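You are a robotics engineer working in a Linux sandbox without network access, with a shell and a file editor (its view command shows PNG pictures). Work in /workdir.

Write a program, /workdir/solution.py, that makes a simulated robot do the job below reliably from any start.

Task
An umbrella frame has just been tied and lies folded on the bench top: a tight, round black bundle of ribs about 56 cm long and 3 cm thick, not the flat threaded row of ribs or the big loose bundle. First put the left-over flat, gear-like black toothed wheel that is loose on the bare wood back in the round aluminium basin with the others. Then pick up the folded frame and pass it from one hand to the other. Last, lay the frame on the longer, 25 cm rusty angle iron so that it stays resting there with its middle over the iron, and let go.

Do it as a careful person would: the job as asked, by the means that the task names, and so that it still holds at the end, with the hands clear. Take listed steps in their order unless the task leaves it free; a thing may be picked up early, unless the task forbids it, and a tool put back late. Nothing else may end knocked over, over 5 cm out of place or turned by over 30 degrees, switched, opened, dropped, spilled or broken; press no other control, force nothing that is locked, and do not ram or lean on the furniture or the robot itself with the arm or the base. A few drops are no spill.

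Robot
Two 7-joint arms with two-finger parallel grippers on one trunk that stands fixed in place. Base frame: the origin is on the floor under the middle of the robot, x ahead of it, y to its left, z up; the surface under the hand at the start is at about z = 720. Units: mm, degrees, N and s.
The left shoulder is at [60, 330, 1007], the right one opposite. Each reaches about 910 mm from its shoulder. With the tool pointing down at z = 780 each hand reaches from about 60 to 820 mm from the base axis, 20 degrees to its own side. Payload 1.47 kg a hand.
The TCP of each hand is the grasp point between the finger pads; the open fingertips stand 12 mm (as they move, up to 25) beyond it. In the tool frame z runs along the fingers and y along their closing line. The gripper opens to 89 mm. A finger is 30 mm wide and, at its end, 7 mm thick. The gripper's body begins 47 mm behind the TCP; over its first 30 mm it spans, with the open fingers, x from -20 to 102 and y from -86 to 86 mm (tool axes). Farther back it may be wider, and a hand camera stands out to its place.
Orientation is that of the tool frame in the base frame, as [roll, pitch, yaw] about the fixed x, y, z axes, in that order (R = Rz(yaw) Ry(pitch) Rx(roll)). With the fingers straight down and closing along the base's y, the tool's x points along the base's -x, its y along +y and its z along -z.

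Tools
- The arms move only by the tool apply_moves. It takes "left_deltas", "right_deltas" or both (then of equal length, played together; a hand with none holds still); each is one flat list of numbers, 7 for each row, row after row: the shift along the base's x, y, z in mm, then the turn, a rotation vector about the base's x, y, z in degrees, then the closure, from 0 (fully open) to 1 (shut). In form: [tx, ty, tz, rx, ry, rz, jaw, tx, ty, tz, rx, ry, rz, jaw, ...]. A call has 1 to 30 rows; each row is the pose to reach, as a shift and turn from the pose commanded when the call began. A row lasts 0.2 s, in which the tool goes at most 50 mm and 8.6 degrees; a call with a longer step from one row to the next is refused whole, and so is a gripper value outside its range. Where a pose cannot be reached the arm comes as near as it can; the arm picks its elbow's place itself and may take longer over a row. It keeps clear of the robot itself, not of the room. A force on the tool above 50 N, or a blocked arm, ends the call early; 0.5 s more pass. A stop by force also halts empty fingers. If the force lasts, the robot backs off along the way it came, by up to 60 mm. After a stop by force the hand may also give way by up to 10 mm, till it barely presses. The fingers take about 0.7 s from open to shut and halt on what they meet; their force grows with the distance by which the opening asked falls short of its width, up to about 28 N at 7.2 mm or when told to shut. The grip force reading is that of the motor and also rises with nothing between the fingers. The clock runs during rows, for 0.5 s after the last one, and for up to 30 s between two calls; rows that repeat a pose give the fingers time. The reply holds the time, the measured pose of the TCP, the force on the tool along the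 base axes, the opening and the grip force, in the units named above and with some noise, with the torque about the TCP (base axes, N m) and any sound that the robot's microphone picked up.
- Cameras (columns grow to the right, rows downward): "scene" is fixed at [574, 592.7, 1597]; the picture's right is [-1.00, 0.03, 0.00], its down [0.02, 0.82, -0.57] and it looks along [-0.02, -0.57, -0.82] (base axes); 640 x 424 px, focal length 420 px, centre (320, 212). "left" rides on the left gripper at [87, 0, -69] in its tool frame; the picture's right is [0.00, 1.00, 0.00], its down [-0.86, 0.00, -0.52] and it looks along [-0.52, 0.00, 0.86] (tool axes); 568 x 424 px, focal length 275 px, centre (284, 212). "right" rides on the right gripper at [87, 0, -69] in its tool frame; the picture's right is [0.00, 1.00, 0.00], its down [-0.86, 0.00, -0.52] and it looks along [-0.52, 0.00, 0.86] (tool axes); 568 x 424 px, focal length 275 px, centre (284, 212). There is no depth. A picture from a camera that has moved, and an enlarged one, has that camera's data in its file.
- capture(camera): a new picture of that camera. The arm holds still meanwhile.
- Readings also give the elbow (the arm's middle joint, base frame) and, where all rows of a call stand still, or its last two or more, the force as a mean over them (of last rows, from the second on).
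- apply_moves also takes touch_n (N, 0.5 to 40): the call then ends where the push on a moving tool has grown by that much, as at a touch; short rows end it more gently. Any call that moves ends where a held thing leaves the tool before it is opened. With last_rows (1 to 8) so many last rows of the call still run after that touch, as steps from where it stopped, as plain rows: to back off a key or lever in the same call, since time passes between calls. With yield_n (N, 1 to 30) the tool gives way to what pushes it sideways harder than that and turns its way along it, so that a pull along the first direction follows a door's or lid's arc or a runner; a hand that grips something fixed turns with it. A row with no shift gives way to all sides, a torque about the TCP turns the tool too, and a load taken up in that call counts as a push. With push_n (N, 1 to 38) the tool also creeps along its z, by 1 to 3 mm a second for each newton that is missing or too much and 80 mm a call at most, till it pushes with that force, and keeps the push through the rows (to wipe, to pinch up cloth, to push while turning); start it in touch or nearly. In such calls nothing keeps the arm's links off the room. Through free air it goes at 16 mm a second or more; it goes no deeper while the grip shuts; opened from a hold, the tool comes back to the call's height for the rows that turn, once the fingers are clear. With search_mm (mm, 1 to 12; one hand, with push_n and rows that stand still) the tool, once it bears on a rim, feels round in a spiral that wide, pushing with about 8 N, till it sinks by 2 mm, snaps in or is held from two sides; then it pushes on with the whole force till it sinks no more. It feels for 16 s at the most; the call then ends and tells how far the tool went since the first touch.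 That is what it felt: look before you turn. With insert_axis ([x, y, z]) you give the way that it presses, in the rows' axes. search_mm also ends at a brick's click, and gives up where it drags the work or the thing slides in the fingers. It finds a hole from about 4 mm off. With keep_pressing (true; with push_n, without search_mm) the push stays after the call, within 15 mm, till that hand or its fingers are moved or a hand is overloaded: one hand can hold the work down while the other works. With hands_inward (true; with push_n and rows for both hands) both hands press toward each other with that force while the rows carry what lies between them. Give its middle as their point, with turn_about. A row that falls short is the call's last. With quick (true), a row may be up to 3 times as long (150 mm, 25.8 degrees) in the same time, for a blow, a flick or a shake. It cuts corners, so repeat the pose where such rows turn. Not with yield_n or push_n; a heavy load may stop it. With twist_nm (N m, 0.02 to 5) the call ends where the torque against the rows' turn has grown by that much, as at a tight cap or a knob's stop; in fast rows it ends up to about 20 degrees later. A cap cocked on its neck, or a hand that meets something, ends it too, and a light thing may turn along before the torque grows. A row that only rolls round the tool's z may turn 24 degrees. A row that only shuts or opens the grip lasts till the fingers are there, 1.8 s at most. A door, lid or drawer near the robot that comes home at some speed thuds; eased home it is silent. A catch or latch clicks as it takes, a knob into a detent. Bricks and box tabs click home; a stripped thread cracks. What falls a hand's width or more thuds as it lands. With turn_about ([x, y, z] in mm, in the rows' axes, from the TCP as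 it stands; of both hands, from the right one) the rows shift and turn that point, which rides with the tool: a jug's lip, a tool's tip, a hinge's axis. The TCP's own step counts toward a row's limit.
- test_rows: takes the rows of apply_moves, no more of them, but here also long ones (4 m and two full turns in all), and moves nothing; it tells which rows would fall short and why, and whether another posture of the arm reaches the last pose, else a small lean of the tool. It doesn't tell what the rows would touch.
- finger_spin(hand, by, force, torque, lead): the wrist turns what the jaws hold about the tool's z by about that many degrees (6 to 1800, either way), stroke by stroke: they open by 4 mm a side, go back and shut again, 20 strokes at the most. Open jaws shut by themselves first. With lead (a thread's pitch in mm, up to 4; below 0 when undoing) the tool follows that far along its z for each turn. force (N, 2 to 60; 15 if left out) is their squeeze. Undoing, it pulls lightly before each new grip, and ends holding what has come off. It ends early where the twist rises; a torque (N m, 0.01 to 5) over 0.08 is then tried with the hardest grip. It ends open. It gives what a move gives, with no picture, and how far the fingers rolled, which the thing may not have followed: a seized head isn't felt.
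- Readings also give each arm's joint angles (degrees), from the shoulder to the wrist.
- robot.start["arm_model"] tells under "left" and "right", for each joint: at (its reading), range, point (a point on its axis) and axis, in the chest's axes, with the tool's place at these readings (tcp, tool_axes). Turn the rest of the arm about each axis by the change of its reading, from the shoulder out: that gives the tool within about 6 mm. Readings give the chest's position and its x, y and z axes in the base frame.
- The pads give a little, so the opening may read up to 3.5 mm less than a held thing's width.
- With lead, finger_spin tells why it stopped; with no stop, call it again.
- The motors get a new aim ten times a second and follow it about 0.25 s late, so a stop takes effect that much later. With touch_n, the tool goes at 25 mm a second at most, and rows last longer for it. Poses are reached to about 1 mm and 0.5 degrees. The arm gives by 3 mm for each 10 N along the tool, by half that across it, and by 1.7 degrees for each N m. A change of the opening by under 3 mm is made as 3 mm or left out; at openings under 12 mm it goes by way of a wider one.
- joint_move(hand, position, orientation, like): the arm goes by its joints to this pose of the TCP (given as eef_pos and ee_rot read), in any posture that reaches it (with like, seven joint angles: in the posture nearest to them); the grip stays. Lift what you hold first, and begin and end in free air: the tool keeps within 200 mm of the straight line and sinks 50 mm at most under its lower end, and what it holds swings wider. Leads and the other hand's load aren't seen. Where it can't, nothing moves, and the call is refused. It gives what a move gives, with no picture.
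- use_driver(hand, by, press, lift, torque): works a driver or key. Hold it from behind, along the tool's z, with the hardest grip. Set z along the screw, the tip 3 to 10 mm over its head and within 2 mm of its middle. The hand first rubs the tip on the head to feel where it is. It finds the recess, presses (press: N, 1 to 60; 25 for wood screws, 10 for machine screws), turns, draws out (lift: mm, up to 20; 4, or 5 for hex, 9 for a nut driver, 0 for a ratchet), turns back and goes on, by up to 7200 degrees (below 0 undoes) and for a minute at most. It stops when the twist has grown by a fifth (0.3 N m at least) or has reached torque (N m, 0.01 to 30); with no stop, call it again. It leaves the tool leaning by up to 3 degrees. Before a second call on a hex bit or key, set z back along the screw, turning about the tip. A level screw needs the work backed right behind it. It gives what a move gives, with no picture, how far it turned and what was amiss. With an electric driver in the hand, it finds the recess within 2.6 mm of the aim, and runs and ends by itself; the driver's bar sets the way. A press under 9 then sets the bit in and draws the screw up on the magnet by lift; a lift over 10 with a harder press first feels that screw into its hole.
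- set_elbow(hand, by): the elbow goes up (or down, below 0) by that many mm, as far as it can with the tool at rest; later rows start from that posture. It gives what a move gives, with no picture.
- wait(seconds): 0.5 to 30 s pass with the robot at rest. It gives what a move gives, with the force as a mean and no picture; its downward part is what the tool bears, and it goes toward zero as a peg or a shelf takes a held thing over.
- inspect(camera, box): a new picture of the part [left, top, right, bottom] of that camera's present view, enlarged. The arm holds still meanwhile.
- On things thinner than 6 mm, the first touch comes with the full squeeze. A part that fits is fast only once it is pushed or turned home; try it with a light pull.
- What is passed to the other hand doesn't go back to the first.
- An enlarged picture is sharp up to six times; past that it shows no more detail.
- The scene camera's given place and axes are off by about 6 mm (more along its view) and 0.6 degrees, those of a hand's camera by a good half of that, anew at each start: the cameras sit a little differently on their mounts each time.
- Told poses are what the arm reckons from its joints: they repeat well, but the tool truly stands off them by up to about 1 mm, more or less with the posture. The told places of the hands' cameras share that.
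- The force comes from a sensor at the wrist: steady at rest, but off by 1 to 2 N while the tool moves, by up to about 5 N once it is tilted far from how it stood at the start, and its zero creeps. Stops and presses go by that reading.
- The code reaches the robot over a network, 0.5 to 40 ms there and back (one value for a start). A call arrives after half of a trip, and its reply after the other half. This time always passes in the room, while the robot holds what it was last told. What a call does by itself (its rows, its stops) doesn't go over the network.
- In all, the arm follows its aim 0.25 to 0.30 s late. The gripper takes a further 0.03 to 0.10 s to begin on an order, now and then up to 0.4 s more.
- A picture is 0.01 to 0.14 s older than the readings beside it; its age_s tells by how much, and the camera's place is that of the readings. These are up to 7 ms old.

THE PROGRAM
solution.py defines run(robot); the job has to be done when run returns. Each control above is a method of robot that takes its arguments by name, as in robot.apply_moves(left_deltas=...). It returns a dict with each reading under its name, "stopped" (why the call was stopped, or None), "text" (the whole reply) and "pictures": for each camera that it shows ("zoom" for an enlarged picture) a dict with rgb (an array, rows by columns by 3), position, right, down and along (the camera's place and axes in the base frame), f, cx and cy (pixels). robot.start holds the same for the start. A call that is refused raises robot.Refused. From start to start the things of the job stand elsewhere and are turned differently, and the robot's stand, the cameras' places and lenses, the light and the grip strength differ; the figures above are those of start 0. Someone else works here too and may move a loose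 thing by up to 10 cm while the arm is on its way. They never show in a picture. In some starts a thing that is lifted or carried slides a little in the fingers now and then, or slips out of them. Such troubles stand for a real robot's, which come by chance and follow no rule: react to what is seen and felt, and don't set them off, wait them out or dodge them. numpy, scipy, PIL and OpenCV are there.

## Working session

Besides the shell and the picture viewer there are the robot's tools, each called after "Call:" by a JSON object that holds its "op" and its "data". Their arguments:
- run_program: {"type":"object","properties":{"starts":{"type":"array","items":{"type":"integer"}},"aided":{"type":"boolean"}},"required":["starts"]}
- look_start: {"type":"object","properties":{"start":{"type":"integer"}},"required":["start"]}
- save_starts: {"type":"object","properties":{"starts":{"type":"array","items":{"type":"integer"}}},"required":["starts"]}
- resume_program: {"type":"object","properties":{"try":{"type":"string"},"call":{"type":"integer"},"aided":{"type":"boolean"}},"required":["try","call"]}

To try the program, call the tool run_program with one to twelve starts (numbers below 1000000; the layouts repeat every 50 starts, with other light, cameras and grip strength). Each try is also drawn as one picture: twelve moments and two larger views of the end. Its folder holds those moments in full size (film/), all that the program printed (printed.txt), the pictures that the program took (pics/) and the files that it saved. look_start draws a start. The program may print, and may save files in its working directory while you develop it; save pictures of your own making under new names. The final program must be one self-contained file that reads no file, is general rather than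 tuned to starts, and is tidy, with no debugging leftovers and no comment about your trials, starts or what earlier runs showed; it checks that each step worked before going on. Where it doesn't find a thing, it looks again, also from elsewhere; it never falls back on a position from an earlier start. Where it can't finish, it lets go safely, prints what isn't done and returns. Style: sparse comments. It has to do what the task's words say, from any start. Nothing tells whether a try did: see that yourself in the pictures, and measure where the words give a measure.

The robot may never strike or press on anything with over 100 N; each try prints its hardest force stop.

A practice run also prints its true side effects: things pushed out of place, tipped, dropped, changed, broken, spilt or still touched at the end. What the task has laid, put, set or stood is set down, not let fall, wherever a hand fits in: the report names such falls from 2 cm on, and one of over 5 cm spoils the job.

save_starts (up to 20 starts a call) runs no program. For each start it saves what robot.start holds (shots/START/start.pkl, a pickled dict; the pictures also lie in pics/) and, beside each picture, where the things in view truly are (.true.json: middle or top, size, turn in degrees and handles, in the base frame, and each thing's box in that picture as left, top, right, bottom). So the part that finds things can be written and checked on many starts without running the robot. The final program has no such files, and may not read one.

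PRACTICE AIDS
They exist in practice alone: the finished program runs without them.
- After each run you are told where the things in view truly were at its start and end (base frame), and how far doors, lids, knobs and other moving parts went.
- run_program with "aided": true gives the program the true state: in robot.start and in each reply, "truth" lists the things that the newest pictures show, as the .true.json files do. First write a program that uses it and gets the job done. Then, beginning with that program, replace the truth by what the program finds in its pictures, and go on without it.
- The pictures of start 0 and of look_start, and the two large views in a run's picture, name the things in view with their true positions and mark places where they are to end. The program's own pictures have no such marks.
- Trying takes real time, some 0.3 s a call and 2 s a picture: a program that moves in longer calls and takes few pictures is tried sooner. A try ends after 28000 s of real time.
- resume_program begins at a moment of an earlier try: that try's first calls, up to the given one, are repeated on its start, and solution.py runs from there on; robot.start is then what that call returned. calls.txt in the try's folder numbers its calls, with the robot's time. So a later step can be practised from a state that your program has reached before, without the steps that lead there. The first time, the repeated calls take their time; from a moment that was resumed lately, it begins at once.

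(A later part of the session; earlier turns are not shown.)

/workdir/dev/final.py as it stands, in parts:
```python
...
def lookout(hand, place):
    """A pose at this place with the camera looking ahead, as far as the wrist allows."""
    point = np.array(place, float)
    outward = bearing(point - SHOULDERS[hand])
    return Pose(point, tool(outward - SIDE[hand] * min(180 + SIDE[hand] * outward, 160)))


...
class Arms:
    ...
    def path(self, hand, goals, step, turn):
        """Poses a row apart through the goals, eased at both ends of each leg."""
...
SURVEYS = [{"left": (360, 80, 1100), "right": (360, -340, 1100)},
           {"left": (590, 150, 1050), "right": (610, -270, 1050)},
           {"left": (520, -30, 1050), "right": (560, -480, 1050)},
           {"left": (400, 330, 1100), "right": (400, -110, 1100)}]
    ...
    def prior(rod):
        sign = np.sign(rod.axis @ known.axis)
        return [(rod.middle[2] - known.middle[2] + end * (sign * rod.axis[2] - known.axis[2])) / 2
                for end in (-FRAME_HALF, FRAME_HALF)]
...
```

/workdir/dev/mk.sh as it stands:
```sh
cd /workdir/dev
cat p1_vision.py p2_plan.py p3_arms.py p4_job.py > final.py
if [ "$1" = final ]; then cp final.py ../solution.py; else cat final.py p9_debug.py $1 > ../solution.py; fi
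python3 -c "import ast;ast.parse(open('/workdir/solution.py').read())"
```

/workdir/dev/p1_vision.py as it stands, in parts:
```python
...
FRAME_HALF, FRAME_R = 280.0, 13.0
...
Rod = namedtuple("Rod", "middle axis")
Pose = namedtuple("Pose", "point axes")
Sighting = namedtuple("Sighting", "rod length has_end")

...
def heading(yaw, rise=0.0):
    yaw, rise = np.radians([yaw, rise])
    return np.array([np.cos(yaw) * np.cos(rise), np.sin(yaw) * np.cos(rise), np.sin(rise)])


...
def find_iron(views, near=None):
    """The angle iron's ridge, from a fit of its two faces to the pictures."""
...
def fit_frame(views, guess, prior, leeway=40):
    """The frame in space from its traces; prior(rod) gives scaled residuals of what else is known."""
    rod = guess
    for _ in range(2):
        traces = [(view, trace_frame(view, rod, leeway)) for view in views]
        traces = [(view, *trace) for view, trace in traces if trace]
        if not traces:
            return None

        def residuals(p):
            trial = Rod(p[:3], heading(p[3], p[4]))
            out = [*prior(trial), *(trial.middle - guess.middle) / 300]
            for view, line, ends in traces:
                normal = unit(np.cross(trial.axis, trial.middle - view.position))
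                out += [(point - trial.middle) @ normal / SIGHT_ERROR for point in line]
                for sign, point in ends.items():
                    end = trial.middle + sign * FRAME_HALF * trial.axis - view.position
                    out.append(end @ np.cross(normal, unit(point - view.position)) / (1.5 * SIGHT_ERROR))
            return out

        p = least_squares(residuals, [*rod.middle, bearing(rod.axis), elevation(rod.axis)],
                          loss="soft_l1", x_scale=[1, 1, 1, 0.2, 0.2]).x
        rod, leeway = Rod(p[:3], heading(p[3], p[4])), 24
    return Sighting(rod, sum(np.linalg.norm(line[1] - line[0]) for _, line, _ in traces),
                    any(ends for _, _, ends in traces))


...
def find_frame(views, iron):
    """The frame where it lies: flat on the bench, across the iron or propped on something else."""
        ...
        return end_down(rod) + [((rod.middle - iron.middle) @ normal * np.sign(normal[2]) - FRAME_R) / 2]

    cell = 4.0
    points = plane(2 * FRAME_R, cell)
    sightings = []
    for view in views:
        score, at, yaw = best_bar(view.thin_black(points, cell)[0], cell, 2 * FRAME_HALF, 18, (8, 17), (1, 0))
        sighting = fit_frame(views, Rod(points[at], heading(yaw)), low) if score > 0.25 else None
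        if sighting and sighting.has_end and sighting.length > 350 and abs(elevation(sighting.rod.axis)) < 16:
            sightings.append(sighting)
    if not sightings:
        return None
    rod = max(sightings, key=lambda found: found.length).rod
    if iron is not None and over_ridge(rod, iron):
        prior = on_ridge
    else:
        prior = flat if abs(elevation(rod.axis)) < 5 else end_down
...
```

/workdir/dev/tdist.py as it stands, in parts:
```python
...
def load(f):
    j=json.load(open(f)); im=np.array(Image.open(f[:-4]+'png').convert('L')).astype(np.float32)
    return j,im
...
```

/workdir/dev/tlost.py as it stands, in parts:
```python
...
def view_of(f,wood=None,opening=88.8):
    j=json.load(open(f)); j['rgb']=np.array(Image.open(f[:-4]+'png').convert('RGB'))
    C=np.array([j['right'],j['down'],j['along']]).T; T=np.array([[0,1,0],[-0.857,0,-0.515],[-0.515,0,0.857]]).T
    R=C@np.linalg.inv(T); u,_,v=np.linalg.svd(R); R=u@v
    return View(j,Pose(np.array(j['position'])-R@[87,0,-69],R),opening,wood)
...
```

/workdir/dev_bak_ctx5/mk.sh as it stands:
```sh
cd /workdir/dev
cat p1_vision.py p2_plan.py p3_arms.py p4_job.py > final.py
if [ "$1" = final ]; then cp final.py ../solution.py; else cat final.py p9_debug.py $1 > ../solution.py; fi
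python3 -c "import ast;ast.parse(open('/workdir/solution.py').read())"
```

View /workdir/dev/lost.png

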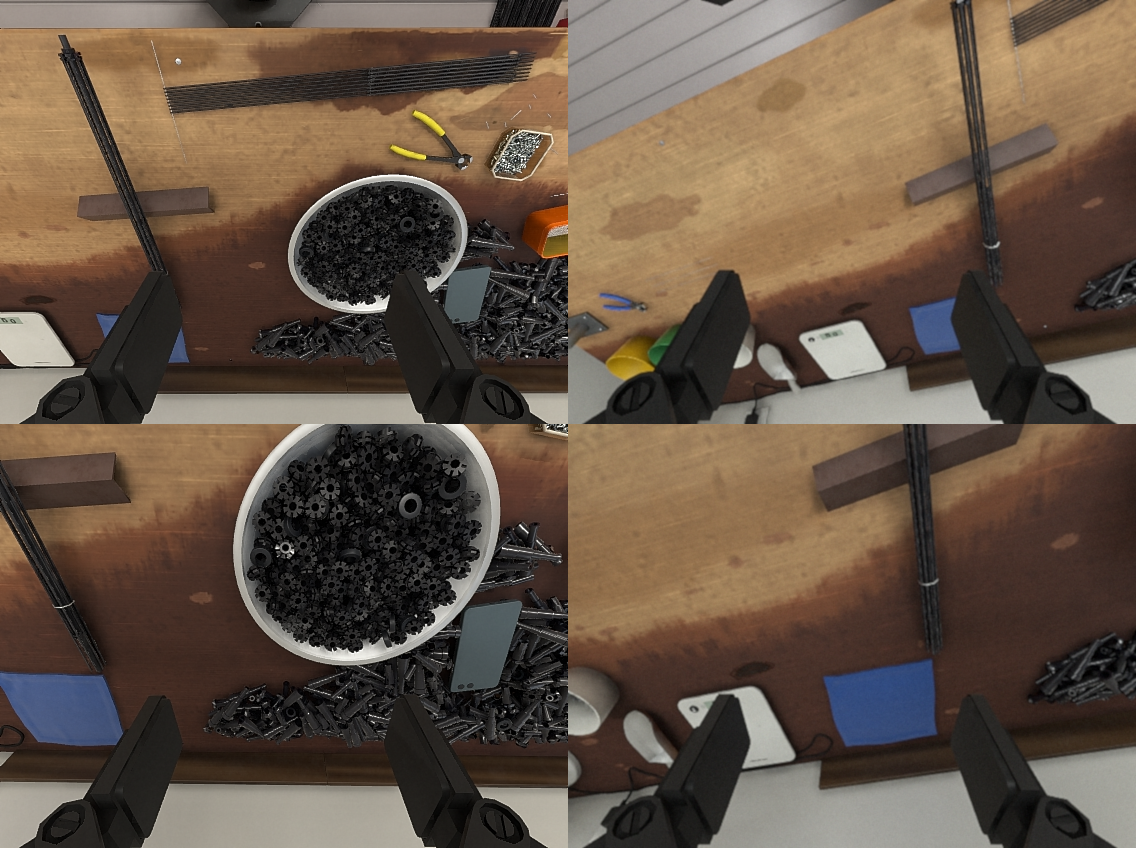

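```bash
cd /workdir/dev && cp final.py final_old.py && python3 - <<'EOF'
def sub(fn, old, new):
    s=open(fn).read()
    assert s.count(old)==1,(fn,old,s.count(old))
    open(fn,'w').write(s.replace(old,new))
sub('p1_vision.py','''        if not traces:
            return None

        def residuals(p):
            trial = Rod(p[:3], heading(p[3], p[4]))
            out = [*prior(trial), *(trial.middle - guess.middle) / 300]
''','''        if not traces:
            return None
        stations = [(point - rod.middle) @ rod.axis for _, line, _ in traces for point in line]
        whole = abs(np.ptp(stations) - 2 * FRAME_HALF) < 30
        halfway = rod.middle + (min(stations) + max(stations)) / 2 * rod.axis

        def residuals(p):
            trial = Rod(p[:3], heading(p[3], p[4]))
            out = [*prior(trial), *(trial.middle - guess.middle) / 300, whole * (trial.middle - halfway) @ trial.axis / 20]
''')
sub('p1_vision.py','''            out = [*prior(trial), *(trial.middle - guess.middle) / 300, whole * (trial.middle - halfway) @ trial.axis / 20]
''','''            out = [*prior(trial), *(trial.middle - guess.middle) / 300]
            out.append(whole * (trial.middle - halfway) @ trial.axis / 20)
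''')
sub('p1_vision.py','''                    any(ends for _, _, ends in traces))''','''                    whole or any(ends for _, _, ends in traces))''')
sub('p1_vision.py','''"rod length has_end"''','''"rod length bounded"''')
sub('p1_vision.py','''sighting.has_end''','''sighting.bounded''')
EOF
sh mk.sh; nproc; cat > treg.py <<'EOF'
import json,sys,glob,re,numpy as np,cv2,os
from multiprocessing import Pool
cv2.setNumThreads(1)
exec(open('tlost.py').read().split("if __name__")[0])
OLD={}; exec(open('final_old.py').read(),OLD)
def is_survey(f,k):
    h='left' if 'left' in f else 'right'; p=lookout(h,SURVEYS[k][h])
    return np.linalg.norm(p.point+p.axes@[87,0,-69]-json.load(open(f))['position'])<8
def job(d):
    fs=sorted(f for f in glob.glob(d+'/pics/*.json') if not f.split('/')[-1].startswith('000'))
    wood={h:view_of([f for f in fs if h in f][0]).wood for h in ('left','right')}
    out=[]
    idx=[i for i in range(len(fs)-3) if is_survey(fs[i],0) and is_survey(fs[i+1],0) and is_survey(fs[i+2],1) and is_survey(fs[i+3],1)]
    end=re.search(r'END across (\S+)',open(d+'/log.txt').read())
    for i in idx[:1]+idx[2:]:
        vs=[view_of(f,wood['left' if 'left' in f else 'right']) for f in fs[i:i+4]]
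        iron=find_iron(vs); a=OLD['find_frame'](vs,iron); b=find_frame(vs,iron)
        dd=None if a is None or b is None else float(np.linalg.norm(a.middle-b.middle))
        ac=lambda r:r and iron and round(abs(float(np.cross(iron.axis,r.middle-iron.middle)[2])),1)
        out.append((d[8:],i,dd,a and a.middle.round(),b and b.middle.round(),(ac(a),ac(b),end and abs(float(end[1]))) if i==idx[-1] else None))
    return out
if __name__=='__main__':
    ds=[d for p in sys.argv[1:] for d in sorted(glob.glob(f'../runs/{p}_start*')) if os.path.exists(d+'/log.txt')]
    with Pool() as P: R=sum(P.map(job,ds),[])
    print(len(R),'median diff',np.median([r[2] for r in R if r[2] is not None]))
    for r in R:
        if r[2] is None or r[2]>3: print(r)
    E=np.array([r[5] for r in R if r[5] and None not in r[5]]); print('across err old/new',np.abs(E[:,:2]-E[:,2:]).mean(0),np.abs(E[:,:2]-E[:,2:]).max(0))
EOF
time OMP_NUM_THREADS=1 python3 treg.py 025 026 029 031 034 037
```

```text
2
96 median diff 0.1646401386429056
('037_start205', 17, None, None, array([ 541., -177.,  759.]), (None, 13.0, 12.8))
across err old/new [1.62   1.7675] [4.  4.4]
real	3m12.073s
user	5m56.257s
sys	0m0.883s
```

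```bash
cd /workdir; sh dev/mk.sh final && cp solution.py dev/solution_v1.py && wc -l solution.py && awk 'length>120' solution.py; grep -n -i -E "truth|open\(|pickle|debug" solution.py
```

```text
1295 solution.py
```

Call:
{"op": "run_program", "data": {"starts": [30,31,32,33,34,35,36,37,38,39]}}

```text
start 30: the program ran to its end; ended at 130 s after 76 calls; force stops 0; side effects: none; picture: runs/038_start30/film.png
truly, at the start (base frame, mm): fallen notch middle [447.0, 95.0, 726.0], turned 149.0 degrees; aluminium basin middle [650.0, 248.0, 750.0], turned -90.0 degrees; folded umbrella frame middle [525.0, -241.0, 733.0], turned -90.0 degrees; angle iron rest middle [689.0, -188.0, 734.0], turned -58.0 degrees; yellow long-shanked nippers middle [475.0, 326.0, 725.0], turned -107.0 degrees; handle of the yellow long-shanked nippers middle [445.0, 331.0, 725.0], turned to 15.0 degrees (shut 0.0, open 15.0); threaded umbrella rib middle [387.0, 172.0, 722.0], turned 95.0 degrees; threaded umbrella rib middle [382.0, 171.0, 722.0], turned 95.0 degrees; stretcher middle [375.0, 315.0, 724.0], turned to -0.0 degrees (shut 0.0, open 165.0); threaded umbrella rib middle [377.0, 171.0, 722.0], turned 95.0 degrees; stretcher middle [370.0, 315.0, 724.0], turned to -0.0 degrees (shut 0.0, open 165.0); threaded umbrella rib middle [372.0, 171.0, 722.0], turned 95.0 degrees; stretcher middle [365.0, 315.0, 724.0], turned to -0.0 degrees (shut 0.0, open 165.0); threaded umbrella rib middle [368.0, 170.0, 722.0], turned 95.0 degrees; stretcher middle [360.0, 314.0, 724.0], turned to -0.0 degrees (shut 0.0, open 165.0); threaded umbrella rib middle [363.0, 170.0, 722.0], turned 95.0 degrees
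truly, at the end (base frame, mm): fallen notch middle [552.0, 276.0, 779.0], turned 165.0 degrees; aluminium basin middle [650.0, 248.0, 750.0], turned -90.0 degrees; folded umbrella frame middle [684.0, -194.0, 760.0], turned -142.0 degrees; angle iron rest middle [689.0, -188.0, 734.0], turned -58.0 degrees; yellow long-shanked nippers middle [475.0, 326.0, 725.0], turned -107.0 degrees; threaded umbrella rib middle [387.0, 172.0, 722.0], turned 95.0 degrees; threaded umbrella rib middle [382.0, 171.0, 722.0], turned 95.0 degrees; threaded umbrella rib middle [377.0, 171.0, 722.0], turned 95.0 degrees; threaded umbrella rib middle [372.0, 171.0, 722.0], turned 95.0 degrees; threaded umbrella rib middle [368.0, 170.0, 722.0], turned 95.0 degrees; handle of the yellow long-shanked nippers middle [445.0, 331.0, 725.0], turned to 15.0 degrees (shut 0.0, open 15.0); threaded umbrella rib middle [363.0, 170.0, 722.0], turned 95.0 degrees; threaded umbrella rib middle [358.0, 169.0, 722.0], turned 95.0 degrees; threaded umbrella rib middle [353.0, 169.0, 722.0], turned 95.0 degrees; stretcher middle [375.0, 315.0, 724.0], turned to -0.0 degrees (shut 0.0, open 165.0); stretcher middle [370.0, 315.0, 724.0], turned to -0.0 degrees (shut 0.0, open 165.0)
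truly, parts that move: handle of the yellow long-shanked nippers turns from 0 (shut) to 15 (open) degrees: 15 at the start, 15 to 15 on the way, 15 at the end; stretcher turns from 0 (shut) to 165 (open) degrees: -0 at the start, -0 to -0 on the way, -0 at the end; stretcher turns from 0 (shut) to 165 (open) degrees: -0 at the start, -0 to -0 on the way, -0 at the end; stretcher turns from 0 (shut) to 165 (open) degrees: -0 at the start, -0 to -0 on the way, -0 at the end; stretcher turns from 0 (shut) to 165 (open) degrees: -0 at the start, -0 to -0 on the way, -0 at the end; stretcher turns from 0 (shut) to 165 (open) degrees: -0 at the start, -0 to -0 on the way, -0 at the end; stretcher turns from 0 (shut) to 165 (open) degrees: -0 at the start, -0 to -0 on the way, -0 at the end; stretcher turns from 0 (shut) to 165 (open) degrees: -0 at the start, -0 to -0 on the way, -0 at the end

start 31: the program ran to its end; ended at 160 s after 93 calls; force stops 0; side effects: none; picture: runs/038_start31/film.png
truly, at the start (base frame, mm): fallen notch middle [530.0, -186.0, 726.0], turned 103.0 degrees; aluminium basin middle [550.0, 198.0, 750.0], turned -90.0 degrees; folded umbrella frame middle [390.0, -220.0, 733.0], turned -90.0 degrees; angle iron rest middle [534.0, -394.0, 734.0], turned 80.0 degrees; threaded umbrella rib middle [287.0, 122.0, 722.0], turned 95.0 degrees; threaded umbrella rib middle [282.0, 121.0, 722.0], turned 95.0 degrees; threaded umbrella rib middle [277.0, 121.0, 722.0], turned 95.0 degrees; threaded umbrella rib middle [272.0, 121.0, 722.0], turned 95.0 degrees; threaded umbrella rib middle [268.0, 120.0, 722.0], turned 95.0 degrees; threaded umbrella rib middle [263.0, 120.0, 722.0], turned 95.0 degrees; threaded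 umbrella rib middle [258.0, 119.0, 722.0], turned 95.0 degrees; threaded umbrella rib middle [253.0, 119.0, 722.0], turned 95.0 degrees; yellow long-shanked nippers middle [375.0, 276.0, 725.0], turned -107.0 degrees; handle of the yellow long-shanked nippers middle [345.0, 281.0, 725.0], turned to 15.0 degrees (shut 0.0, open 15.0); stretcher middle [275.0, 265.0, 724.0], turned to -0.0 degrees (shut 0.0, open 165.0); stretcher middle [270.0, 265.0, 724.0], turned to -0.0 degrees (shut 0.0, open 165.0)
truly, at the end (base frame, mm): fallen notch middle [467.0, 189.0, 781.0], turned 107.0 degrees; aluminium basin middle [550.0, 198.0, 750.0], turned -90.0 degrees; folded umbrella frame middle [531.0, -392.0, 761.0], turned -15.0 degrees; angle iron rest middle [534.0, -394.0, 734.0], turned 80.0 degrees; microfibre cloth middle [882.0, -332.0, 723.0], its own corners [[783.0, -229.0, 725.0], [778.0, -426.0, 723.0], [976.0, -432.0, 723.0], [981.0, -235.0, 724.0]], 100% lying open; grey-green phone middle [705.0, 435.0, 738.0], turned -79.0 degrees; threaded umbrella rib middle [287.0, 122.0, 722.0], turned 95.0 degrees
truly, parts that move: handle of the yellow long-shanked nippers turns from 0 (shut) to 15 (open) degrees: 15 at the start, 15 to 15 on the way, 15 at the end; stretcher turns from 0 (shut) to 165 (open) degrees: -0 at the start, -0 to -0 on the way, -0 at the end; stretcher turns from 0 (shut) to 165 (open) degrees: -0 at the start, -0 to -0 on the way, -0 at the end; stretcher turns from 0 (shut) to 165 (open) degrees: -0 at the start, -0 to -0 on the way, -0 at the end; stretcher turns from 0 (shut) to 165 (open) degrees: -0 at the start, -0 to -0 on the way, -0 at the end; stretcher turns from 0 (shut) to 165 (open) degrees: -0 at the start, -0 to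 -0 on the way, -0 at the end; stretcher turns from 0 (shut) to 165 (open) degrees: -0 at the start, -0 to -0 on the way, -0 at the end; stretcher turns from 0 (shut) to 165 (open) degrees: -0 at the start, -0 to -0 on the way, -0 at the end

start 32: the program ran to its end; ended at 127 s after 76 calls; force stops 0; side effects: none; picture: runs/038_start32/film.png
truly, at the start (base frame, mm): fallen notch middle [704.0, 21.0, 726.0], turned -80.0 degrees; aluminium basin middle [650.0, 298.0, 750.0], turned -90.0 degrees; folded umbrella frame middle [490.0, -120.0, 733.0], turned -90.0 degrees; angle iron rest middle [857.0, -73.0, 734.0], turned -176.0 degrees; threaded umbrella rib middle [387.0, 222.0, 722.0], turned 95.0 degrees; threaded umbrella rib middle [382.0, 221.0, 722.0], turned 95.0 degrees; threaded umbrella rib middle [377.0, 221.0, 722.0], turned 95.0 degrees; threaded umbrella rib middle [372.0, 221.0, 722.0], turned 95.0 degrees; threaded umbrella rib middle [368.0, 220.0, 722.0], turned 95.0 degrees; threaded umbrella rib middle [363.0, 220.0, 722.0], turned 95.0 degrees; threaded umbrella rib middle [358.0, 219.0, 722.0], turned 95.0 degrees; threaded umbrella rib middle [353.0, 219.0, 722.0], turned 95.0 degrees; stretcher middle [375.0, 365.0, 724.0], turned to -0.0 degrees (shut 0.0, open 165.0); stretcher middle [370.0, 365.0, 724.0], turned to -0.0 degrees (shut 0.0, open 165.0); stretcher middle [365.0, 365.0, 724.0], turned to -0.0 degrees (shut 0.0, open 165.0); stretcher middle [360.0, 364.0, 724.0], turned to -0.0 degrees (shut 0.0, open 165.0)
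truly, at the end (base frame, mm): fallen notch middle [609.0, 362.0, 780.0], turned -74.0 degrees; aluminium basin middle [650.0, 298.0, 750.0], turned -90.0 degrees; folded umbrella frame middle [831.0, -87.0, 760.0], turned -108.0 degrees; angle iron rest middle [857.0, -73.0, 734.0], turned -176.0 degrees; threaded umbrella rib middle [387.0, 222.0, 722.0], turned 95.0 degrees; threaded umbrella rib middle [382.0, 221.0, 722.0], turned 95.0 degrees; threaded umbrella rib middle [377.0, 221.0, 722.0], turned 95.0 degrees; threaded umbrella rib middle [372.0, 221.0, 722.0], turned 95.0 degrees; threaded umbrella rib middle [368.0, 220.0, 722.0], turned 95.0 degrees; threaded umbrella rib middle [363.0, 220.0, 722.0], turned 95.0 degrees; yellow long-shanked nippers middle [475.0, 376.0, 725.0], turned -107.0 degrees; threaded umbrella rib middle [358.0, 219.0, 722.0], turned 95.0 degrees; threaded umbrella rib middle [353.0, 219.0, 722.0], turned 95.0 degrees; handle of the yellow long-shanked nippers middle [445.0, 381.0, 725.0], turned to 15.0 degrees (shut 0.0, open 15.0); stretcher middle [375.0, 365.0, 724.0], turned to -0.0 degrees (shut 0.0, open 165.0); stretcher middle [370.0, 365.0, 724.0], turned to -0.0 degrees (shut 0.0, open 165.0)
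truly, parts that move: stretcher turns from 0 (shut) to 165 (open) degrees: -0 at the start, -0 to -0 on the way, -0 at the end; stretcher turns from 0 (shut) to 165 (open) degrees: -0 at the start, -0 to -0 on the way, -0 at the end; stretcher turns from 0 (shut) to 165 (open) degrees: -0 at the start, -0 to -0 on the way, -0 at the end; stretcher turns from 0 (shut) to 165 (open) degrees: -0 at the start, -0 to -0 on the way, -0 at the end; handle of the yellow long-shanked nippers turns from 0 (shut) to 15 (open) degrees: 15 at the start, 15 to 15 on the way, 15 at the end; stretcher turns from 0 (shut) to 165 (open) degrees: -0 at the start, -0 to -0 on the way, -0 at the end; stretcher turns from 0 (shut) to 165 (open) degrees: -0 at the start, -0 to -0 on the way, -0 at the end; stretcher turns from 0 (shut) to 165 (open) degrees: -0 at the start, -0 to -0 on the way, -0 at the end

start 33: the program ran to its end; ended at 136 s after 78 calls; force stops 0; side effects: none; picture: runs/038_start33/film.png
truly, at the start (base frame, mm): fallen notch middle [683.0, 49.0, 726.0], turned 15.0 degrees; aluminium basin middle [650.0, 298.0, 750.0], turned -90.0 degrees; folded umbrella frame middle [490.0, -120.0, 733.0], turned -90.0 degrees; angle iron rest middle [786.0, -41.0, 734.0], turned -106.0 degrees; threaded umbrella rib middle [387.0, 222.0, 722.0], turned 95.0 degrees; threaded umbrella rib middle [382.0, 222.0, 722.0], turned 95.0 degrees; threaded umbrella rib middle [377.0, 221.0, 722.0], turned 95.0 degrees; threaded umbrella rib middle [372.0, 221.0, 722.0], turned 95.0 degrees; threaded umbrella rib middle [367.0, 220.0, 722.0], turned 95.0 degrees; threaded umbrella rib middle [363.0, 220.0, 722.0], turned 95.0 degrees; threaded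 umbrella rib middle [358.0, 219.0, 722.0], turned 95.0 degrees; threaded umbrella rib middle [353.0, 219.0, 722.0], turned 95.0 degrees; stretcher middle [375.0, 366.0, 724.0], turned to -0.0 degrees (shut 0.0, open 165.0); stretcher middle [370.0, 365.0, 724.0], turned to -0.0 degrees (shut 0.0, open 165.0); stretcher middle [365.0, 365.0, 724.0], turned to -0.0 degrees (shut 0.0, open 165.0); stretcher middle [360.0, 364.0, 724.0], turned to -0.0 degrees (shut 0.0, open 165.0)
truly, at the end (base frame, mm): fallen notch middle [575.0, 290.0, 779.0], turned 14.0 degrees; aluminium basin middle [650.0, 298.0, 750.0], turned -90.0 degrees; folded umbrella frame middle [782.0, -39.0, 761.0], turned 175.0 degrees; angle iron rest middle [786.0, -41.0, 734.0], turned -106.0 degrees; threaded umbrella rib middle [387.0, 222.0, 722.0], turned 95.0 degrees; threaded umbrella rib middle [382.0, 222.0, 722.0], turned 95.0 degrees; threaded umbrella rib middle [377.0, 221.0, 722.0], turned 95.0 degrees; threaded umbrella rib middle [372.0, 221.0, 722.0], turned 95.0 degrees; threaded umbrella rib middle [367.0, 220.0, 722.0], turned 95.0 degrees; threaded umbrella rib middle [363.0, 220.0, 722.0], turned 95.0 degrees; yellow long-shanked nippers middle [475.0, 376.0, 725.0], turned -107.0 degrees; threaded umbrella rib middle [358.0, 219.0, 722.0], turned 95.0 degrees; threaded umbrella rib middle [353.0, 219.0, 722.0], turned 95.0 degrees; handle of the yellow long-shanked nippers middle [444.0, 381.0, 725.0], turned to 15.0 degrees (shut 0.0, open 15.0); stretcher middle [375.0, 366.0, 724.0], turned to -0.0 degrees (shut 0.0, open 165.0); stretcher middle [370.0, 365.0, 724.0], turned to -0.0 degrees (shut 0.0, open 165.0)
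truly, parts that move: stretcher turns from 0 (shut) to 165 (open) degrees: -0 at the start, -0 to -0 on the way, -0 at the end; stretcher turns from 0 (shut) to 165 (open) degrees: -0 at the start, -0 to -0 on the way, -0 at the end; stretcher turns from 0 (shut) to 165 (open) degrees: -0 at the start, -0 to -0 on the way, -0 at the end; stretcher turns from 0 (shut) to 165 (open) degrees: -0 at the start, -0 to -0 on the way, -0 at the end; handle of the yellow long-shanked nippers turns from 0 (shut) to 15 (open) degrees: 15 at the start, 15 to 15 on the way, 15 at the end; stretcher turns from 0 (shut) to 165 (open) degrees: -0 at the start, -0 to -0 on the way, -0 at the end; stretcher turns from 0 (shut) to 165 (open) degrees: -0 at the start, -0 to -0 on the way, -0 at the end; spare end of the tie wire of the set turns from -130 (shut) to 130 (open) degrees: 0 at the start, 0 to 0 on the way, 0 at the end

start 34: the program ran to its end; ended at 125 s after 77 calls; force stops 0; side effects: none; picture: runs/038_start34/film.png
truly, at the start (base frame, mm): fallen notch middle [543.0, -27.0, 726.0], turned -2.0 degrees; aluminium basin middle [550.0, 248.0, 750.0], turned -90.0 degrees; folded umbrella frame middle [418.0, -212.0, 733.0], turned -89.0 degrees; angle iron rest middle [691.0, -335.0, 734.0], turned 87.0 degrees; threaded umbrella rib middle [287.0, 172.0, 722.0], turned 95.0 degrees; threaded umbrella rib middle [282.0, 171.0, 722.0], turned 95.0 degrees; threaded umbrella rib middle [277.0, 171.0, 722.0], turned 95.0 degrees; threaded umbrella rib middle [272.0, 171.0, 722.0], turned 95.0 degrees; threaded umbrella rib middle [268.0, 170.0, 722.0], turned 95.0 degrees; threaded umbrella rib middle [263.0, 170.0, 722.0], turned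 95.0 degrees; threaded umbrella rib middle [258.0, 169.0, 722.0], turned 95.0 degrees; threaded umbrella rib middle [253.0, 169.0, 722.0], turned 95.0 degrees; yellow long-shanked nippers middle [375.0, 326.0, 725.0], turned -107.0 degrees; handle of the yellow long-shanked nippers middle [345.0, 331.0, 725.0], turned to 15.0 degrees (shut 0.0, open 15.0); stretcher middle [275.0, 315.0, 724.0], turned to -0.0 degrees (shut 0.0, open 165.0); stretcher middle [270.0, 315.0, 724.0], turned to -0.0 degrees (shut 0.0, open 165.0)
truly, at the end (base frame, mm): fallen notch middle [483.0, 298.0, 782.0], turned -93.0 degrees; aluminium basin middle [550.0, 248.0, 750.0], turned -90.0 degrees; folded umbrella frame middle [676.0, -333.0, 760.0], turned -7.0 degrees; angle iron rest middle [691.0, -335.0, 734.0], turned 87.0 degrees; yellow long-shanked nippers middle [375.0, 326.0, 725.0], turned -107.0 degrees; microfibre cloth middle [882.0, -282.0, 723.0], its own corners [[783.0, -179.0, 725.0], [778.0, -376.0, 723.0], [976.0, -382.0, 723.0], [981.0, -185.0, 724.0]], 100% lying open; handle of the yellow long-shanked nippers middle [345.0, 331.0, 725.0], turned to 15.0 degrees (shut 0.0, open 15.0); threaded umbrella rib middle [287.0, 172.0, 722.0], turned 95.0 degrees
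truly, parts that move: handle of the yellow long-shanked nippers turns from 0 (shut) to 15 (open) degrees: 15 at the start, 15 to 15 on the way, 15 at the end; stretcher turns from 0 (shut) to 165 (open) degrees: -0 at the start, -0 to -0 on the way, -0 at the end; stretcher turns from 0 (shut) to 165 (open) degrees: -0 at the start, -0 to -0 on the way, -0 at the end; stretcher turns from 0 (shut) to 165 (open) degrees: -0 at the start, -0 to -0 on the way, -0 at the end; stretcher turns from 0 (shut) to 165 (open) degrees: -0 at the start, -0 to -0 on the way, -0 at the end; stretcher turns from 0 (shut) to 165 (open) degrees: -0 at the start, -0 to -0 on the way, -0 at the end; stretcher turns from 0 (shut) to 165 (open) degrees: -0 at the start, -0 to -0 on the way, -0 at the end; stretcher turns from 0 (shut) to 165 (open) degrees: -0 at the start, -0 to -0 on the way, -0 at the end

start 35: the program ran to its end; ended at 126 s after 76 calls; force stops 0; side effects: none; picture: runs/038_start35/film.png
truly, at the start (base frame, mm): fallen notch middle [533.0, -98.0, 726.0], turned -33.0 degrees; aluminium basin middle [600.0, 298.0, 750.0], turned -90.0 degrees; folded umbrella frame middle [440.0, -120.0, 733.0], turned -90.0 degrees; angle iron rest middle [713.0, 8.0, 734.0], turned -14.0 degrees; yellow long-shanked nippers middle [425.0, 376.0, 725.0], turned -107.0 degrees; handle of the yellow long-shanked nippers middle [395.0, 381.0, 725.0], turned to 15.0 degrees (shut 0.0, open 15.0); threaded umbrella rib middle [337.0, 222.0, 722.0], turned 95.0 degrees; stretcher middle [325.0, 365.0, 724.0], turned to -0.0 degrees (shut 0.0, open 165.0); threaded umbrella rib middle [332.0, 221.0, 722.0], turned 95.0 degrees; stretcher middle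 [320.0, 365.0, 724.0], turned to -0.0 degrees (shut 0.0, open 165.0); threaded umbrella rib middle [327.0, 221.0, 722.0], turned 95.0 degrees; stretcher middle [315.0, 365.0, 724.0], turned to -0.0 degrees (shut 0.0, open 165.0); threaded umbrella rib middle [322.0, 221.0, 722.0], turned 95.0 degrees; stretcher middle [310.0, 364.0, 724.0], turned to -0.0 degrees (shut 0.0, open 165.0); threaded umbrella rib middle [318.0, 220.0, 722.0], turned 95.0 degrees; stretcher middle [305.0, 364.0, 724.0], turned to -0.0 degrees (shut 0.0, open 165.0)
truly, at the end (base frame, mm): fallen notch middle [581.0, 227.0, 779.0], turned -13.0 degrees; aluminium basin middle [600.0, 298.0, 750.0], turned -90.0 degrees; folded umbrella frame middle [710.0, -1.0, 760.0], turned -114.0 degrees; angle iron rest middle [713.0, 8.0, 734.0], turned -14.0 degrees; threaded umbrella rib middle [337.0, 222.0, 722.0], turned 95.0 degrees; yellow long-shanked nippers middle [425.0, 376.0, 725.0], turned -107.0 degrees; threaded umbrella rib middle [332.0, 221.0, 722.0], turned 95.0 degrees; threaded umbrella rib middle [327.0, 221.0, 722.0], turned 95.0 degrees; threaded umbrella rib middle [322.0, 221.0, 722.0], turned 95.0 degrees; threaded umbrella rib middle [318.0, 220.0, 722.0], turned 95.0 degrees; threaded umbrella rib middle [313.0, 220.0, 722.0], turned 95.0 degrees; threaded umbrella rib middle [308.0, 219.0, 722.0], turned 95.0 degrees; threaded umbrella rib middle [303.0, 219.0, 722.0], turned 95.0 degrees; handle of the yellow long-shanked nippers middle [395.0, 381.0, 725.0], turned to 15.0 degrees (shut 0.0, open 15.0)
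truly, parts that move: handle of the yellow long-shanked nippers turns from 0 (shut) to 15 (open) degrees: 15 at the start, 15 to 15 on the way, 15 at the end; stretcher turns from 0 (shut) to 165 (open) degrees: -0 at the start, -0 to -0 on the way, -0 at the end; stretcher turns from 0 (shut) to 165 (open) degrees: -0 at the start, -0 to -0 on the way, -0 at the end; stretcher turns from 0 (shut) to 165 (open) degrees: -0 at the start, -0 to -0 on the way, -0 at the end; stretcher turns from 0 (shut) to 165 (open) degrees: -0 at the start, -0 to -0 on the way, -0 at the end; stretcher turns from 0 (shut) to 165 (open) degrees: -0 at the start, -0 to -0 on the way, -0 at the end; stretcher turns from 0 (shut) to 165 (open) degrees: -0 at the start, -0 to -0 on the way, -0 at the end; spare end of the tie wire of the set turns from -130 (shut) to 130 (open) degrees: 0 at the start, 0 to 0 on the way, 0 at the end

start 36: the program ran to its end; ended at 129 s after 76 calls; force stops 0; side effects: none; picture: runs/038_start36/film.png
truly, at the start (base frame, mm): fallen notch middle [722.0, -35.0, 726.0], turned 78.0 degrees; aluminium basin middle [550.0, 248.0, 750.0], turned -90.0 degrees; folded umbrella frame middle [390.0, -170.0, 733.0], turned -90.0 degrees; angle iron rest middle [567.0, -186.0, 734.0], turned -125.0 degrees; threaded umbrella rib middle [287.0, 172.0, 722.0], turned 95.0 degrees; threaded umbrella rib middle [282.0, 171.0, 722.0], turned 95.0 degrees; threaded umbrella rib middle [277.0, 171.0, 722.0], turned 95.0 degrees; threaded umbrella rib middle [272.0, 171.0, 722.0], turned 95.0 degrees; threaded umbrella rib middle [268.0, 170.0, 722.0], turned 95.0 degrees; threaded umbrella rib middle [263.0, 170.0, 722.0], turned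 95.0 degrees; threaded umbrella rib middle [258.0, 169.0, 722.0], turned 95.0 degrees; threaded umbrella rib middle [253.0, 169.0, 722.0], turned 95.0 degrees; microfibre cloth middle [882.0, -282.0, 723.0], its own corners [[783.0, -179.0, 725.0], [778.0, -376.0, 723.0], [976.0, -382.0, 723.0], [981.0, -185.0, 724.0]], 100% lying open; yellow long-shanked nippers middle [375.0, 326.0, 725.0], turned -107.0 degrees; handle of the yellow long-shanked nippers middle [345.0, 331.0, 725.0], turned to 15.0 degrees (shut 0.0, open 15.0); stretcher middle [275.0, 315.0, 724.0], turned to -0.0 degrees (shut 0.0, open 165.0)
truly, at the end (base frame, mm): fallen notch middle [491.0, 224.0, 778.0], turned 12.0 degrees; aluminium basin middle [550.0, 248.0, 750.0], turned -90.0 degrees; folded umbrella frame middle [568.0, -181.0, 761.0], turned -41.0 degrees; angle iron rest middle [567.0, -186.0, 734.0], turned -125.0 degrees; yellow long-shanked nippers middle [375.0, 326.0, 725.0], turned -107.0 degrees; microfibre cloth middle [882.0, -282.0, 723.0], its own corners [[783.0, -179.0, 725.0], [778.0, -376.0, 723.0], [976.0, -382.0, 723.0], [981.0, -185.0, 724.0]], 100% lying open; handle of the yellow long-shanked nippers middle [345.0, 331.0, 725.0], turned to 15.0 degrees (shut 0.0, open 15.0); threaded umbrella rib middle [287.0, 172.0, 722.0], turned 95.0 degrees
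truly, parts that move: handle of the yellow long-shanked nippers turns from 0 (shut) to 15 (open) degrees: 15 at the start, 15 to 15 on the way, 15 at the end; stretcher turns from 0 (shut) to 165 (open) degrees: -0 at the start, -0 to -0 on the way, -0 at the end; stretcher turns from 0 (shut) to 165 (open) degrees: -0 at the start, -0 to -0 on the way, -0 at the end; stretcher turns from 0 (shut) to 165 (open) degrees: -0 at the start, -0 to -0 on the way, -0 at the end; stretcher turns from 0 (shut) to 165 (open) degrees: -0 at the start, -0 to -0 on the way, -0 at the end; stretcher turns from 0 (shut) to 165 (open) degrees: -0 at the start, -0 to -0 on the way, -0 at the end; stretcher turns from 0 (shut) to 165 (open) degrees: -0 at the start, -0 to -0 on the way, -0 at the end; stretcher turns from 0 (shut) to 165 (open) degrees: -0 at the start, -0 to -0 on the way, -0 at the end

start 37: the program ran to its end; ended at 115 s after 83 calls; force stops 0; side effects: none; picture: runs/038_start37/film.png
truly, at the start (base frame, mm): fallen notch middle [597.0, 83.0, 726.0], turned -24.0 degrees; aluminium basin middle [600.0, 298.0, 750.0], turned -90.0 degrees; folded umbrella frame middle [440.0, -120.0, 733.0], turned -90.0 degrees; angle iron rest middle [715.0, -10.0, 734.0], turned 103.0 degrees; threaded umbrella rib middle [337.0, 222.0, 722.0], turned 95.0 degrees; threaded umbrella rib middle [332.0, 222.0, 722.0], turned 95.0 degrees; threaded umbrella rib middle [327.0, 221.0, 722.0], turned 95.0 degrees; stretcher middle [325.0, 366.0, 724.0], turned to -0.0 degrees (shut 0.0, open 165.0); threaded umbrella rib middle [322.0, 221.0, 722.0], turned 95.0 degrees; stretcher middle [320.0, 365.0, 724.0], turned to -0.0 degrees (shut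 0.0, open 165.0); threaded umbrella rib middle [317.0, 220.0, 722.0], turned 95.0 degrees; stretcher middle [315.0, 365.0, 724.0], turned to -0.0 degrees (shut 0.0, open 165.0); stretcher middle [310.0, 364.0, 724.0], turned to -0.0 degrees (shut 0.0, open 165.0); threaded umbrella rib middle [313.0, 220.0, 722.0], turned 95.0 degrees; stretcher middle [305.0, 364.0, 724.0], turned to -0.0 degrees (shut 0.0, open 165.0); threaded umbrella rib middle [308.0, 219.0, 722.0], turned 95.0 degrees
truly, at the end (base frame, mm): aluminium basin middle [600.0, 298.0, 750.0], turned -90.0 degrees; folded umbrella frame middle [440.0, -120.0, 733.0], turned -90.0 degrees; angle iron rest middle [715.0, -10.0, 734.0], turned 103.0 degrees; threaded umbrella rib middle [337.0, 222.0, 722.0], turned 95.0 degrees; yellow long-shanked nippers middle [425.0, 376.0, 725.0], turned -107.0 degrees; threaded umbrella rib middle [332.0, 222.0, 722.0], turned 95.0 degrees; threaded umbrella rib middle [327.0, 221.0, 722.0], turned 95.0 degrees; threaded umbrella rib middle [322.0, 221.0, 722.0], turned 95.0 degrees; threaded umbrella rib middle [317.0, 220.0, 722.0], turned 95.0 degrees; threaded umbrella rib middle [313.0, 220.0, 722.0], turned 95.0 degrees; threaded umbrella rib middle [308.0, 219.0, 722.0], turned 95.0 degrees; threaded umbrella rib middle [303.0, 219.0, 722.0], turned 95.0 degrees; handle of the yellow long-shanked nippers middle [394.0, 381.0, 725.0], turned to 15.0 degrees (shut 0.0, open 15.0)
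truly, parts that move: stretcher turns from 0 (shut) to 165 (open) degrees: -0 at the start, -0 to -0 on the way, -0 at the end; stretcher turns from 0 (shut) to 165 (open) degrees: -0 at the start, -0 to -0 on the way, -0 at the end; stretcher turns from 0 (shut) to 165 (open) degrees: -0 at the start, -0 to -0 on the way, -0 at the end; stretcher turns from 0 (shut) to 165 (open) degrees: -0 at the start, -0 to -0 on the way, -0 at the end; stretcher turns from 0 (shut) to 165 (open) degrees: -0 at the start, -0 to -0 on the way, -0 at the end; handle of the yellow long-shanked nippers turns from 0 (shut) to 15 (open) degrees: 15 at the start, 15 to 15 on the way, 15 at the end
Stopped (the wheel could not be moved): the wheel is not in the basin; the frame is not passed over; the frame is not on the iron.

start 38: the program ran to its end; ended at 126 s after 80 calls; force stops 0; side effects: none; picture: runs/038_start38/film.png
truly, at the start (base frame, mm): fallen notch middle [588.0, -94.0, 726.0], turned 28.0 degrees; aluminium basin middle [600.0, 198.0, 750.0], turned -90.0 degrees; folded umbrella frame middle [440.0, -220.0, 733.0], turned -90.0 degrees; angle iron rest middle [580.0, -363.0, 734.0], turned -53.0 degrees; threaded umbrella rib middle [337.0, 122.0, 722.0], turned 95.0 degrees; threaded umbrella rib middle [332.0, 121.0, 722.0], turned 95.0 degrees; yellow long-shanked nippers middle [425.0, 276.0, 725.0], turned -107.0 degrees; threaded umbrella rib middle [327.0, 121.0, 722.0], turned 95.0 degrees; threaded umbrella rib middle [322.0, 121.0, 722.0], turned 95.0 degrees; threaded umbrella rib middle [318.0, 120.0, 722.0], turned 95.0 degrees; threaded umbrella rib middle [313.0, 120.0, 722.0], turned 95.0 degrees; threaded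 umbrella rib middle [308.0, 119.0, 722.0], turned 95.0 degrees; threaded umbrella rib middle [303.0, 119.0, 722.0], turned 95.0 degrees; handle of the yellow long-shanked nippers middle [395.0, 281.0, 725.0], turned to 15.0 degrees (shut 0.0, open 15.0); stretcher middle [320.0, 265.0, 724.0], turned to -0.0 degrees (shut 0.0, open 165.0); stretcher middle [300.0, 263.0, 724.0], turned to -0.0 degrees (shut 0.0, open 165.0)
truly, at the end (base frame, mm): fallen notch middle [522.0, 189.0, 778.0], turned 68.0 degrees; aluminium basin middle [600.0, 198.0, 750.0], turned -90.0 degrees; folded umbrella frame middle [580.0, -373.0, 760.0], turned -137.0 degrees; angle iron rest middle [580.0, -363.0, 734.0], turned -53.0 degrees; yellow long-shanked nippers middle [425.0, 276.0, 725.0], turned -107.0 degrees; handle of the yellow long-shanked nippers middle [395.0, 281.0, 725.0], turned to 15.0 degrees (shut 0.0, open 15.0); threaded umbrella rib middle [337.0, 122.0, 722.0], turned 95.0 degrees; threaded umbrella rib middle [332.0, 121.0, 722.0], turned 95.0 degrees; threaded umbrella rib middle [327.0, 121.0, 722.0], turned 95.0 degrees; threaded umbrella rib middle [322.0, 121.0, 722.0], turned 95.0 degrees; threaded umbrella rib middle [318.0, 120.0, 722.0], turned 95.0 degrees; threaded umbrella rib middle [313.0, 120.0, 722.0], turned 95.0 degrees; threaded umbrella rib middle [308.0, 119.0, 722.0], turned 95.0 degrees; threaded umbrella rib middle [303.0, 119.0, 722.0], turned 95.0 degrees; stretcher middle [320.0, 265.0, 724.0], turned to -0.0 degrees (shut 0.0, open 165.0); clear rivet box middle [424.0, 414.0, 732.0], turned -98.0 degrees
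truly, parts that move: handle of the yellow long-shanked nippers turns from 0 (shut) to 15 (open) degrees: 15 at the start, 15 to 15 on the way, 15 at the end; stretcher turns from 0 (shut) to 165 (open) degrees: -0 at the start, -0 to -0 on the way, -0 at the end; stretcher turns from 0 (shut) to 165 (open) degrees: -0 at the start, -0 to -0 on the way, -0 at the end; stretcher turns from 0 (shut) to 165 (open) degrees: -0 at the start, -0 to -0 on the way, -0 at the end; stretcher turns from 0 (shut) to 165 (open) degrees: -0 at the start, -0 to -0 on the way, -0 at the end; stretcher turns from 0 (shut) to 165 (open) degrees: -0 at the start, -0 to -0 on the way, -0 at the end; stretcher turns from 0 (shut) to 165 (open) degrees: -0 at the start, -0 to -0 on the way, -0 at the end; stretcher turns from 0 (shut) to 165 (open) degrees: -0 at the start, -0 to -0 on the way, -0 at the end

start 39: the program ran to its end; ended at 134 s after 80 calls; force stops 0; side effects: none; picture: runs/038_start39/film.png
truly, at the start (base frame, mm): fallen notch middle [697.0, 5.0, 726.0], turned 43.0 degrees; aluminium basin middle [600.0, 248.0, 750.0], turned -90.0 degrees; folded umbrella frame middle [440.0, -170.0, 733.0], turned -90.0 degrees; angle iron rest middle [643.0, -416.0, 734.0], turned 14.0 degrees; threaded umbrella rib middle [337.0, 172.0, 722.0], turned 95.0 degrees; threaded umbrella rib middle [332.0, 171.0, 722.0], turned 95.0 degrees; threaded umbrella rib middle [327.0, 171.0, 722.0], turned 95.0 degrees; threaded umbrella rib middle [322.0, 171.0, 722.0], turned 95.0 degrees; threaded umbrella rib middle [318.0, 170.0, 722.0], turned 95.0 degrees; threaded umbrella rib middle [313.0, 170.0, 722.0], turned 95.0 degrees; threaded umbrella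 rib middle [308.0, 169.0, 722.0], turned 95.0 degrees; threaded umbrella rib middle [303.0, 169.0, 722.0], turned 95.0 degrees; yellow long-shanked nippers middle [425.0, 326.0, 725.0], turned -107.0 degrees; handle of the yellow long-shanked nippers middle [395.0, 331.0, 725.0], turned to 15.0 degrees (shut 0.0, open 15.0); stretcher middle [325.0, 315.0, 724.0], turned to -0.0 degrees (shut 0.0, open 165.0); stretcher middle [320.0, 315.0, 724.0], turned to -0.0 degrees (shut 0.0, open 165.0)
truly, at the end (base frame, mm): fallen notch middle [590.0, 153.0, 776.0], turned 29.0 degrees; aluminium basin middle [600.0, 248.0, 750.0], turned -90.0 degrees; folded umbrella frame middle [643.0, -428.0, 760.0], turned -81.0 degrees; angle iron rest middle [643.0, -416.0, 734.0], turned 14.0 degrees; yellow long-shanked nippers middle [425.0, 326.0, 725.0], turned -107.0 degrees; threaded umbrella rib middle [337.0, 172.0, 722.0], turned 95.0 degrees; threaded umbrella rib middle [332.0, 171.0, 722.0], turned 95.0 degrees; handle of the yellow long-shanked nippers middle [395.0, 331.0, 725.0], turned to 15.0 degrees (shut 0.0, open 15.0); threaded umbrella rib middle [327.0, 171.0, 722.0], turned 95.0 degrees; threaded umbrella rib middle [322.0, 171.0, 722.0], turned 95.0 degrees; threaded umbrella rib middle [318.0, 170.0, 722.0], turned 95.0 degrees; threaded umbrella rib middle [313.0, 170.0, 722.0], turned 95.0 degrees; threaded umbrella rib middle [308.0, 169.0, 722.0], turned 95.0 degrees; threaded umbrella rib middle [303.0, 169.0, 722.0], turned 95.0 degrees
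truly, parts that move: handle of the yellow long-shanked nippers turns from 0 (shut) to 15 (open) degrees: 15 at the start, 15 to 15 on the way, 15 at the end; stretcher turns from 0 (shut) to 165 (open) degrees: -0 at the start, -0 to -0 on the way, -0 at the end; stretcher turns from 0 (shut) to 165 (open) degrees: -0 at the start, -0 to -0 on the way, -0 at the end; stretcher turns from 0 (shut) to 165 (open) degrees: -0 at the start, -0 to -0 on the way, -0 at the end; stretcher turns from 0 (shut) to 165 (open) degrees: -0 at the start, -0 to -0 on the way, -0 at the end; spare end of the tie wire of the set turns from -130 (shut) to 130 (open) degrees: 0 at the start, 0 to 0 on the way, -0 at the end; spare end of the tie wire of the set turns from -130 (shut) to 130 (open) degrees: 0 at the start, 0 to 0 on the way, 0 at the end; spare end of the tie wire of the set turns from -130 (shut) to 130 (open) degrees: -0 at the start, -0 to -0 on the way, -0 at the end
```

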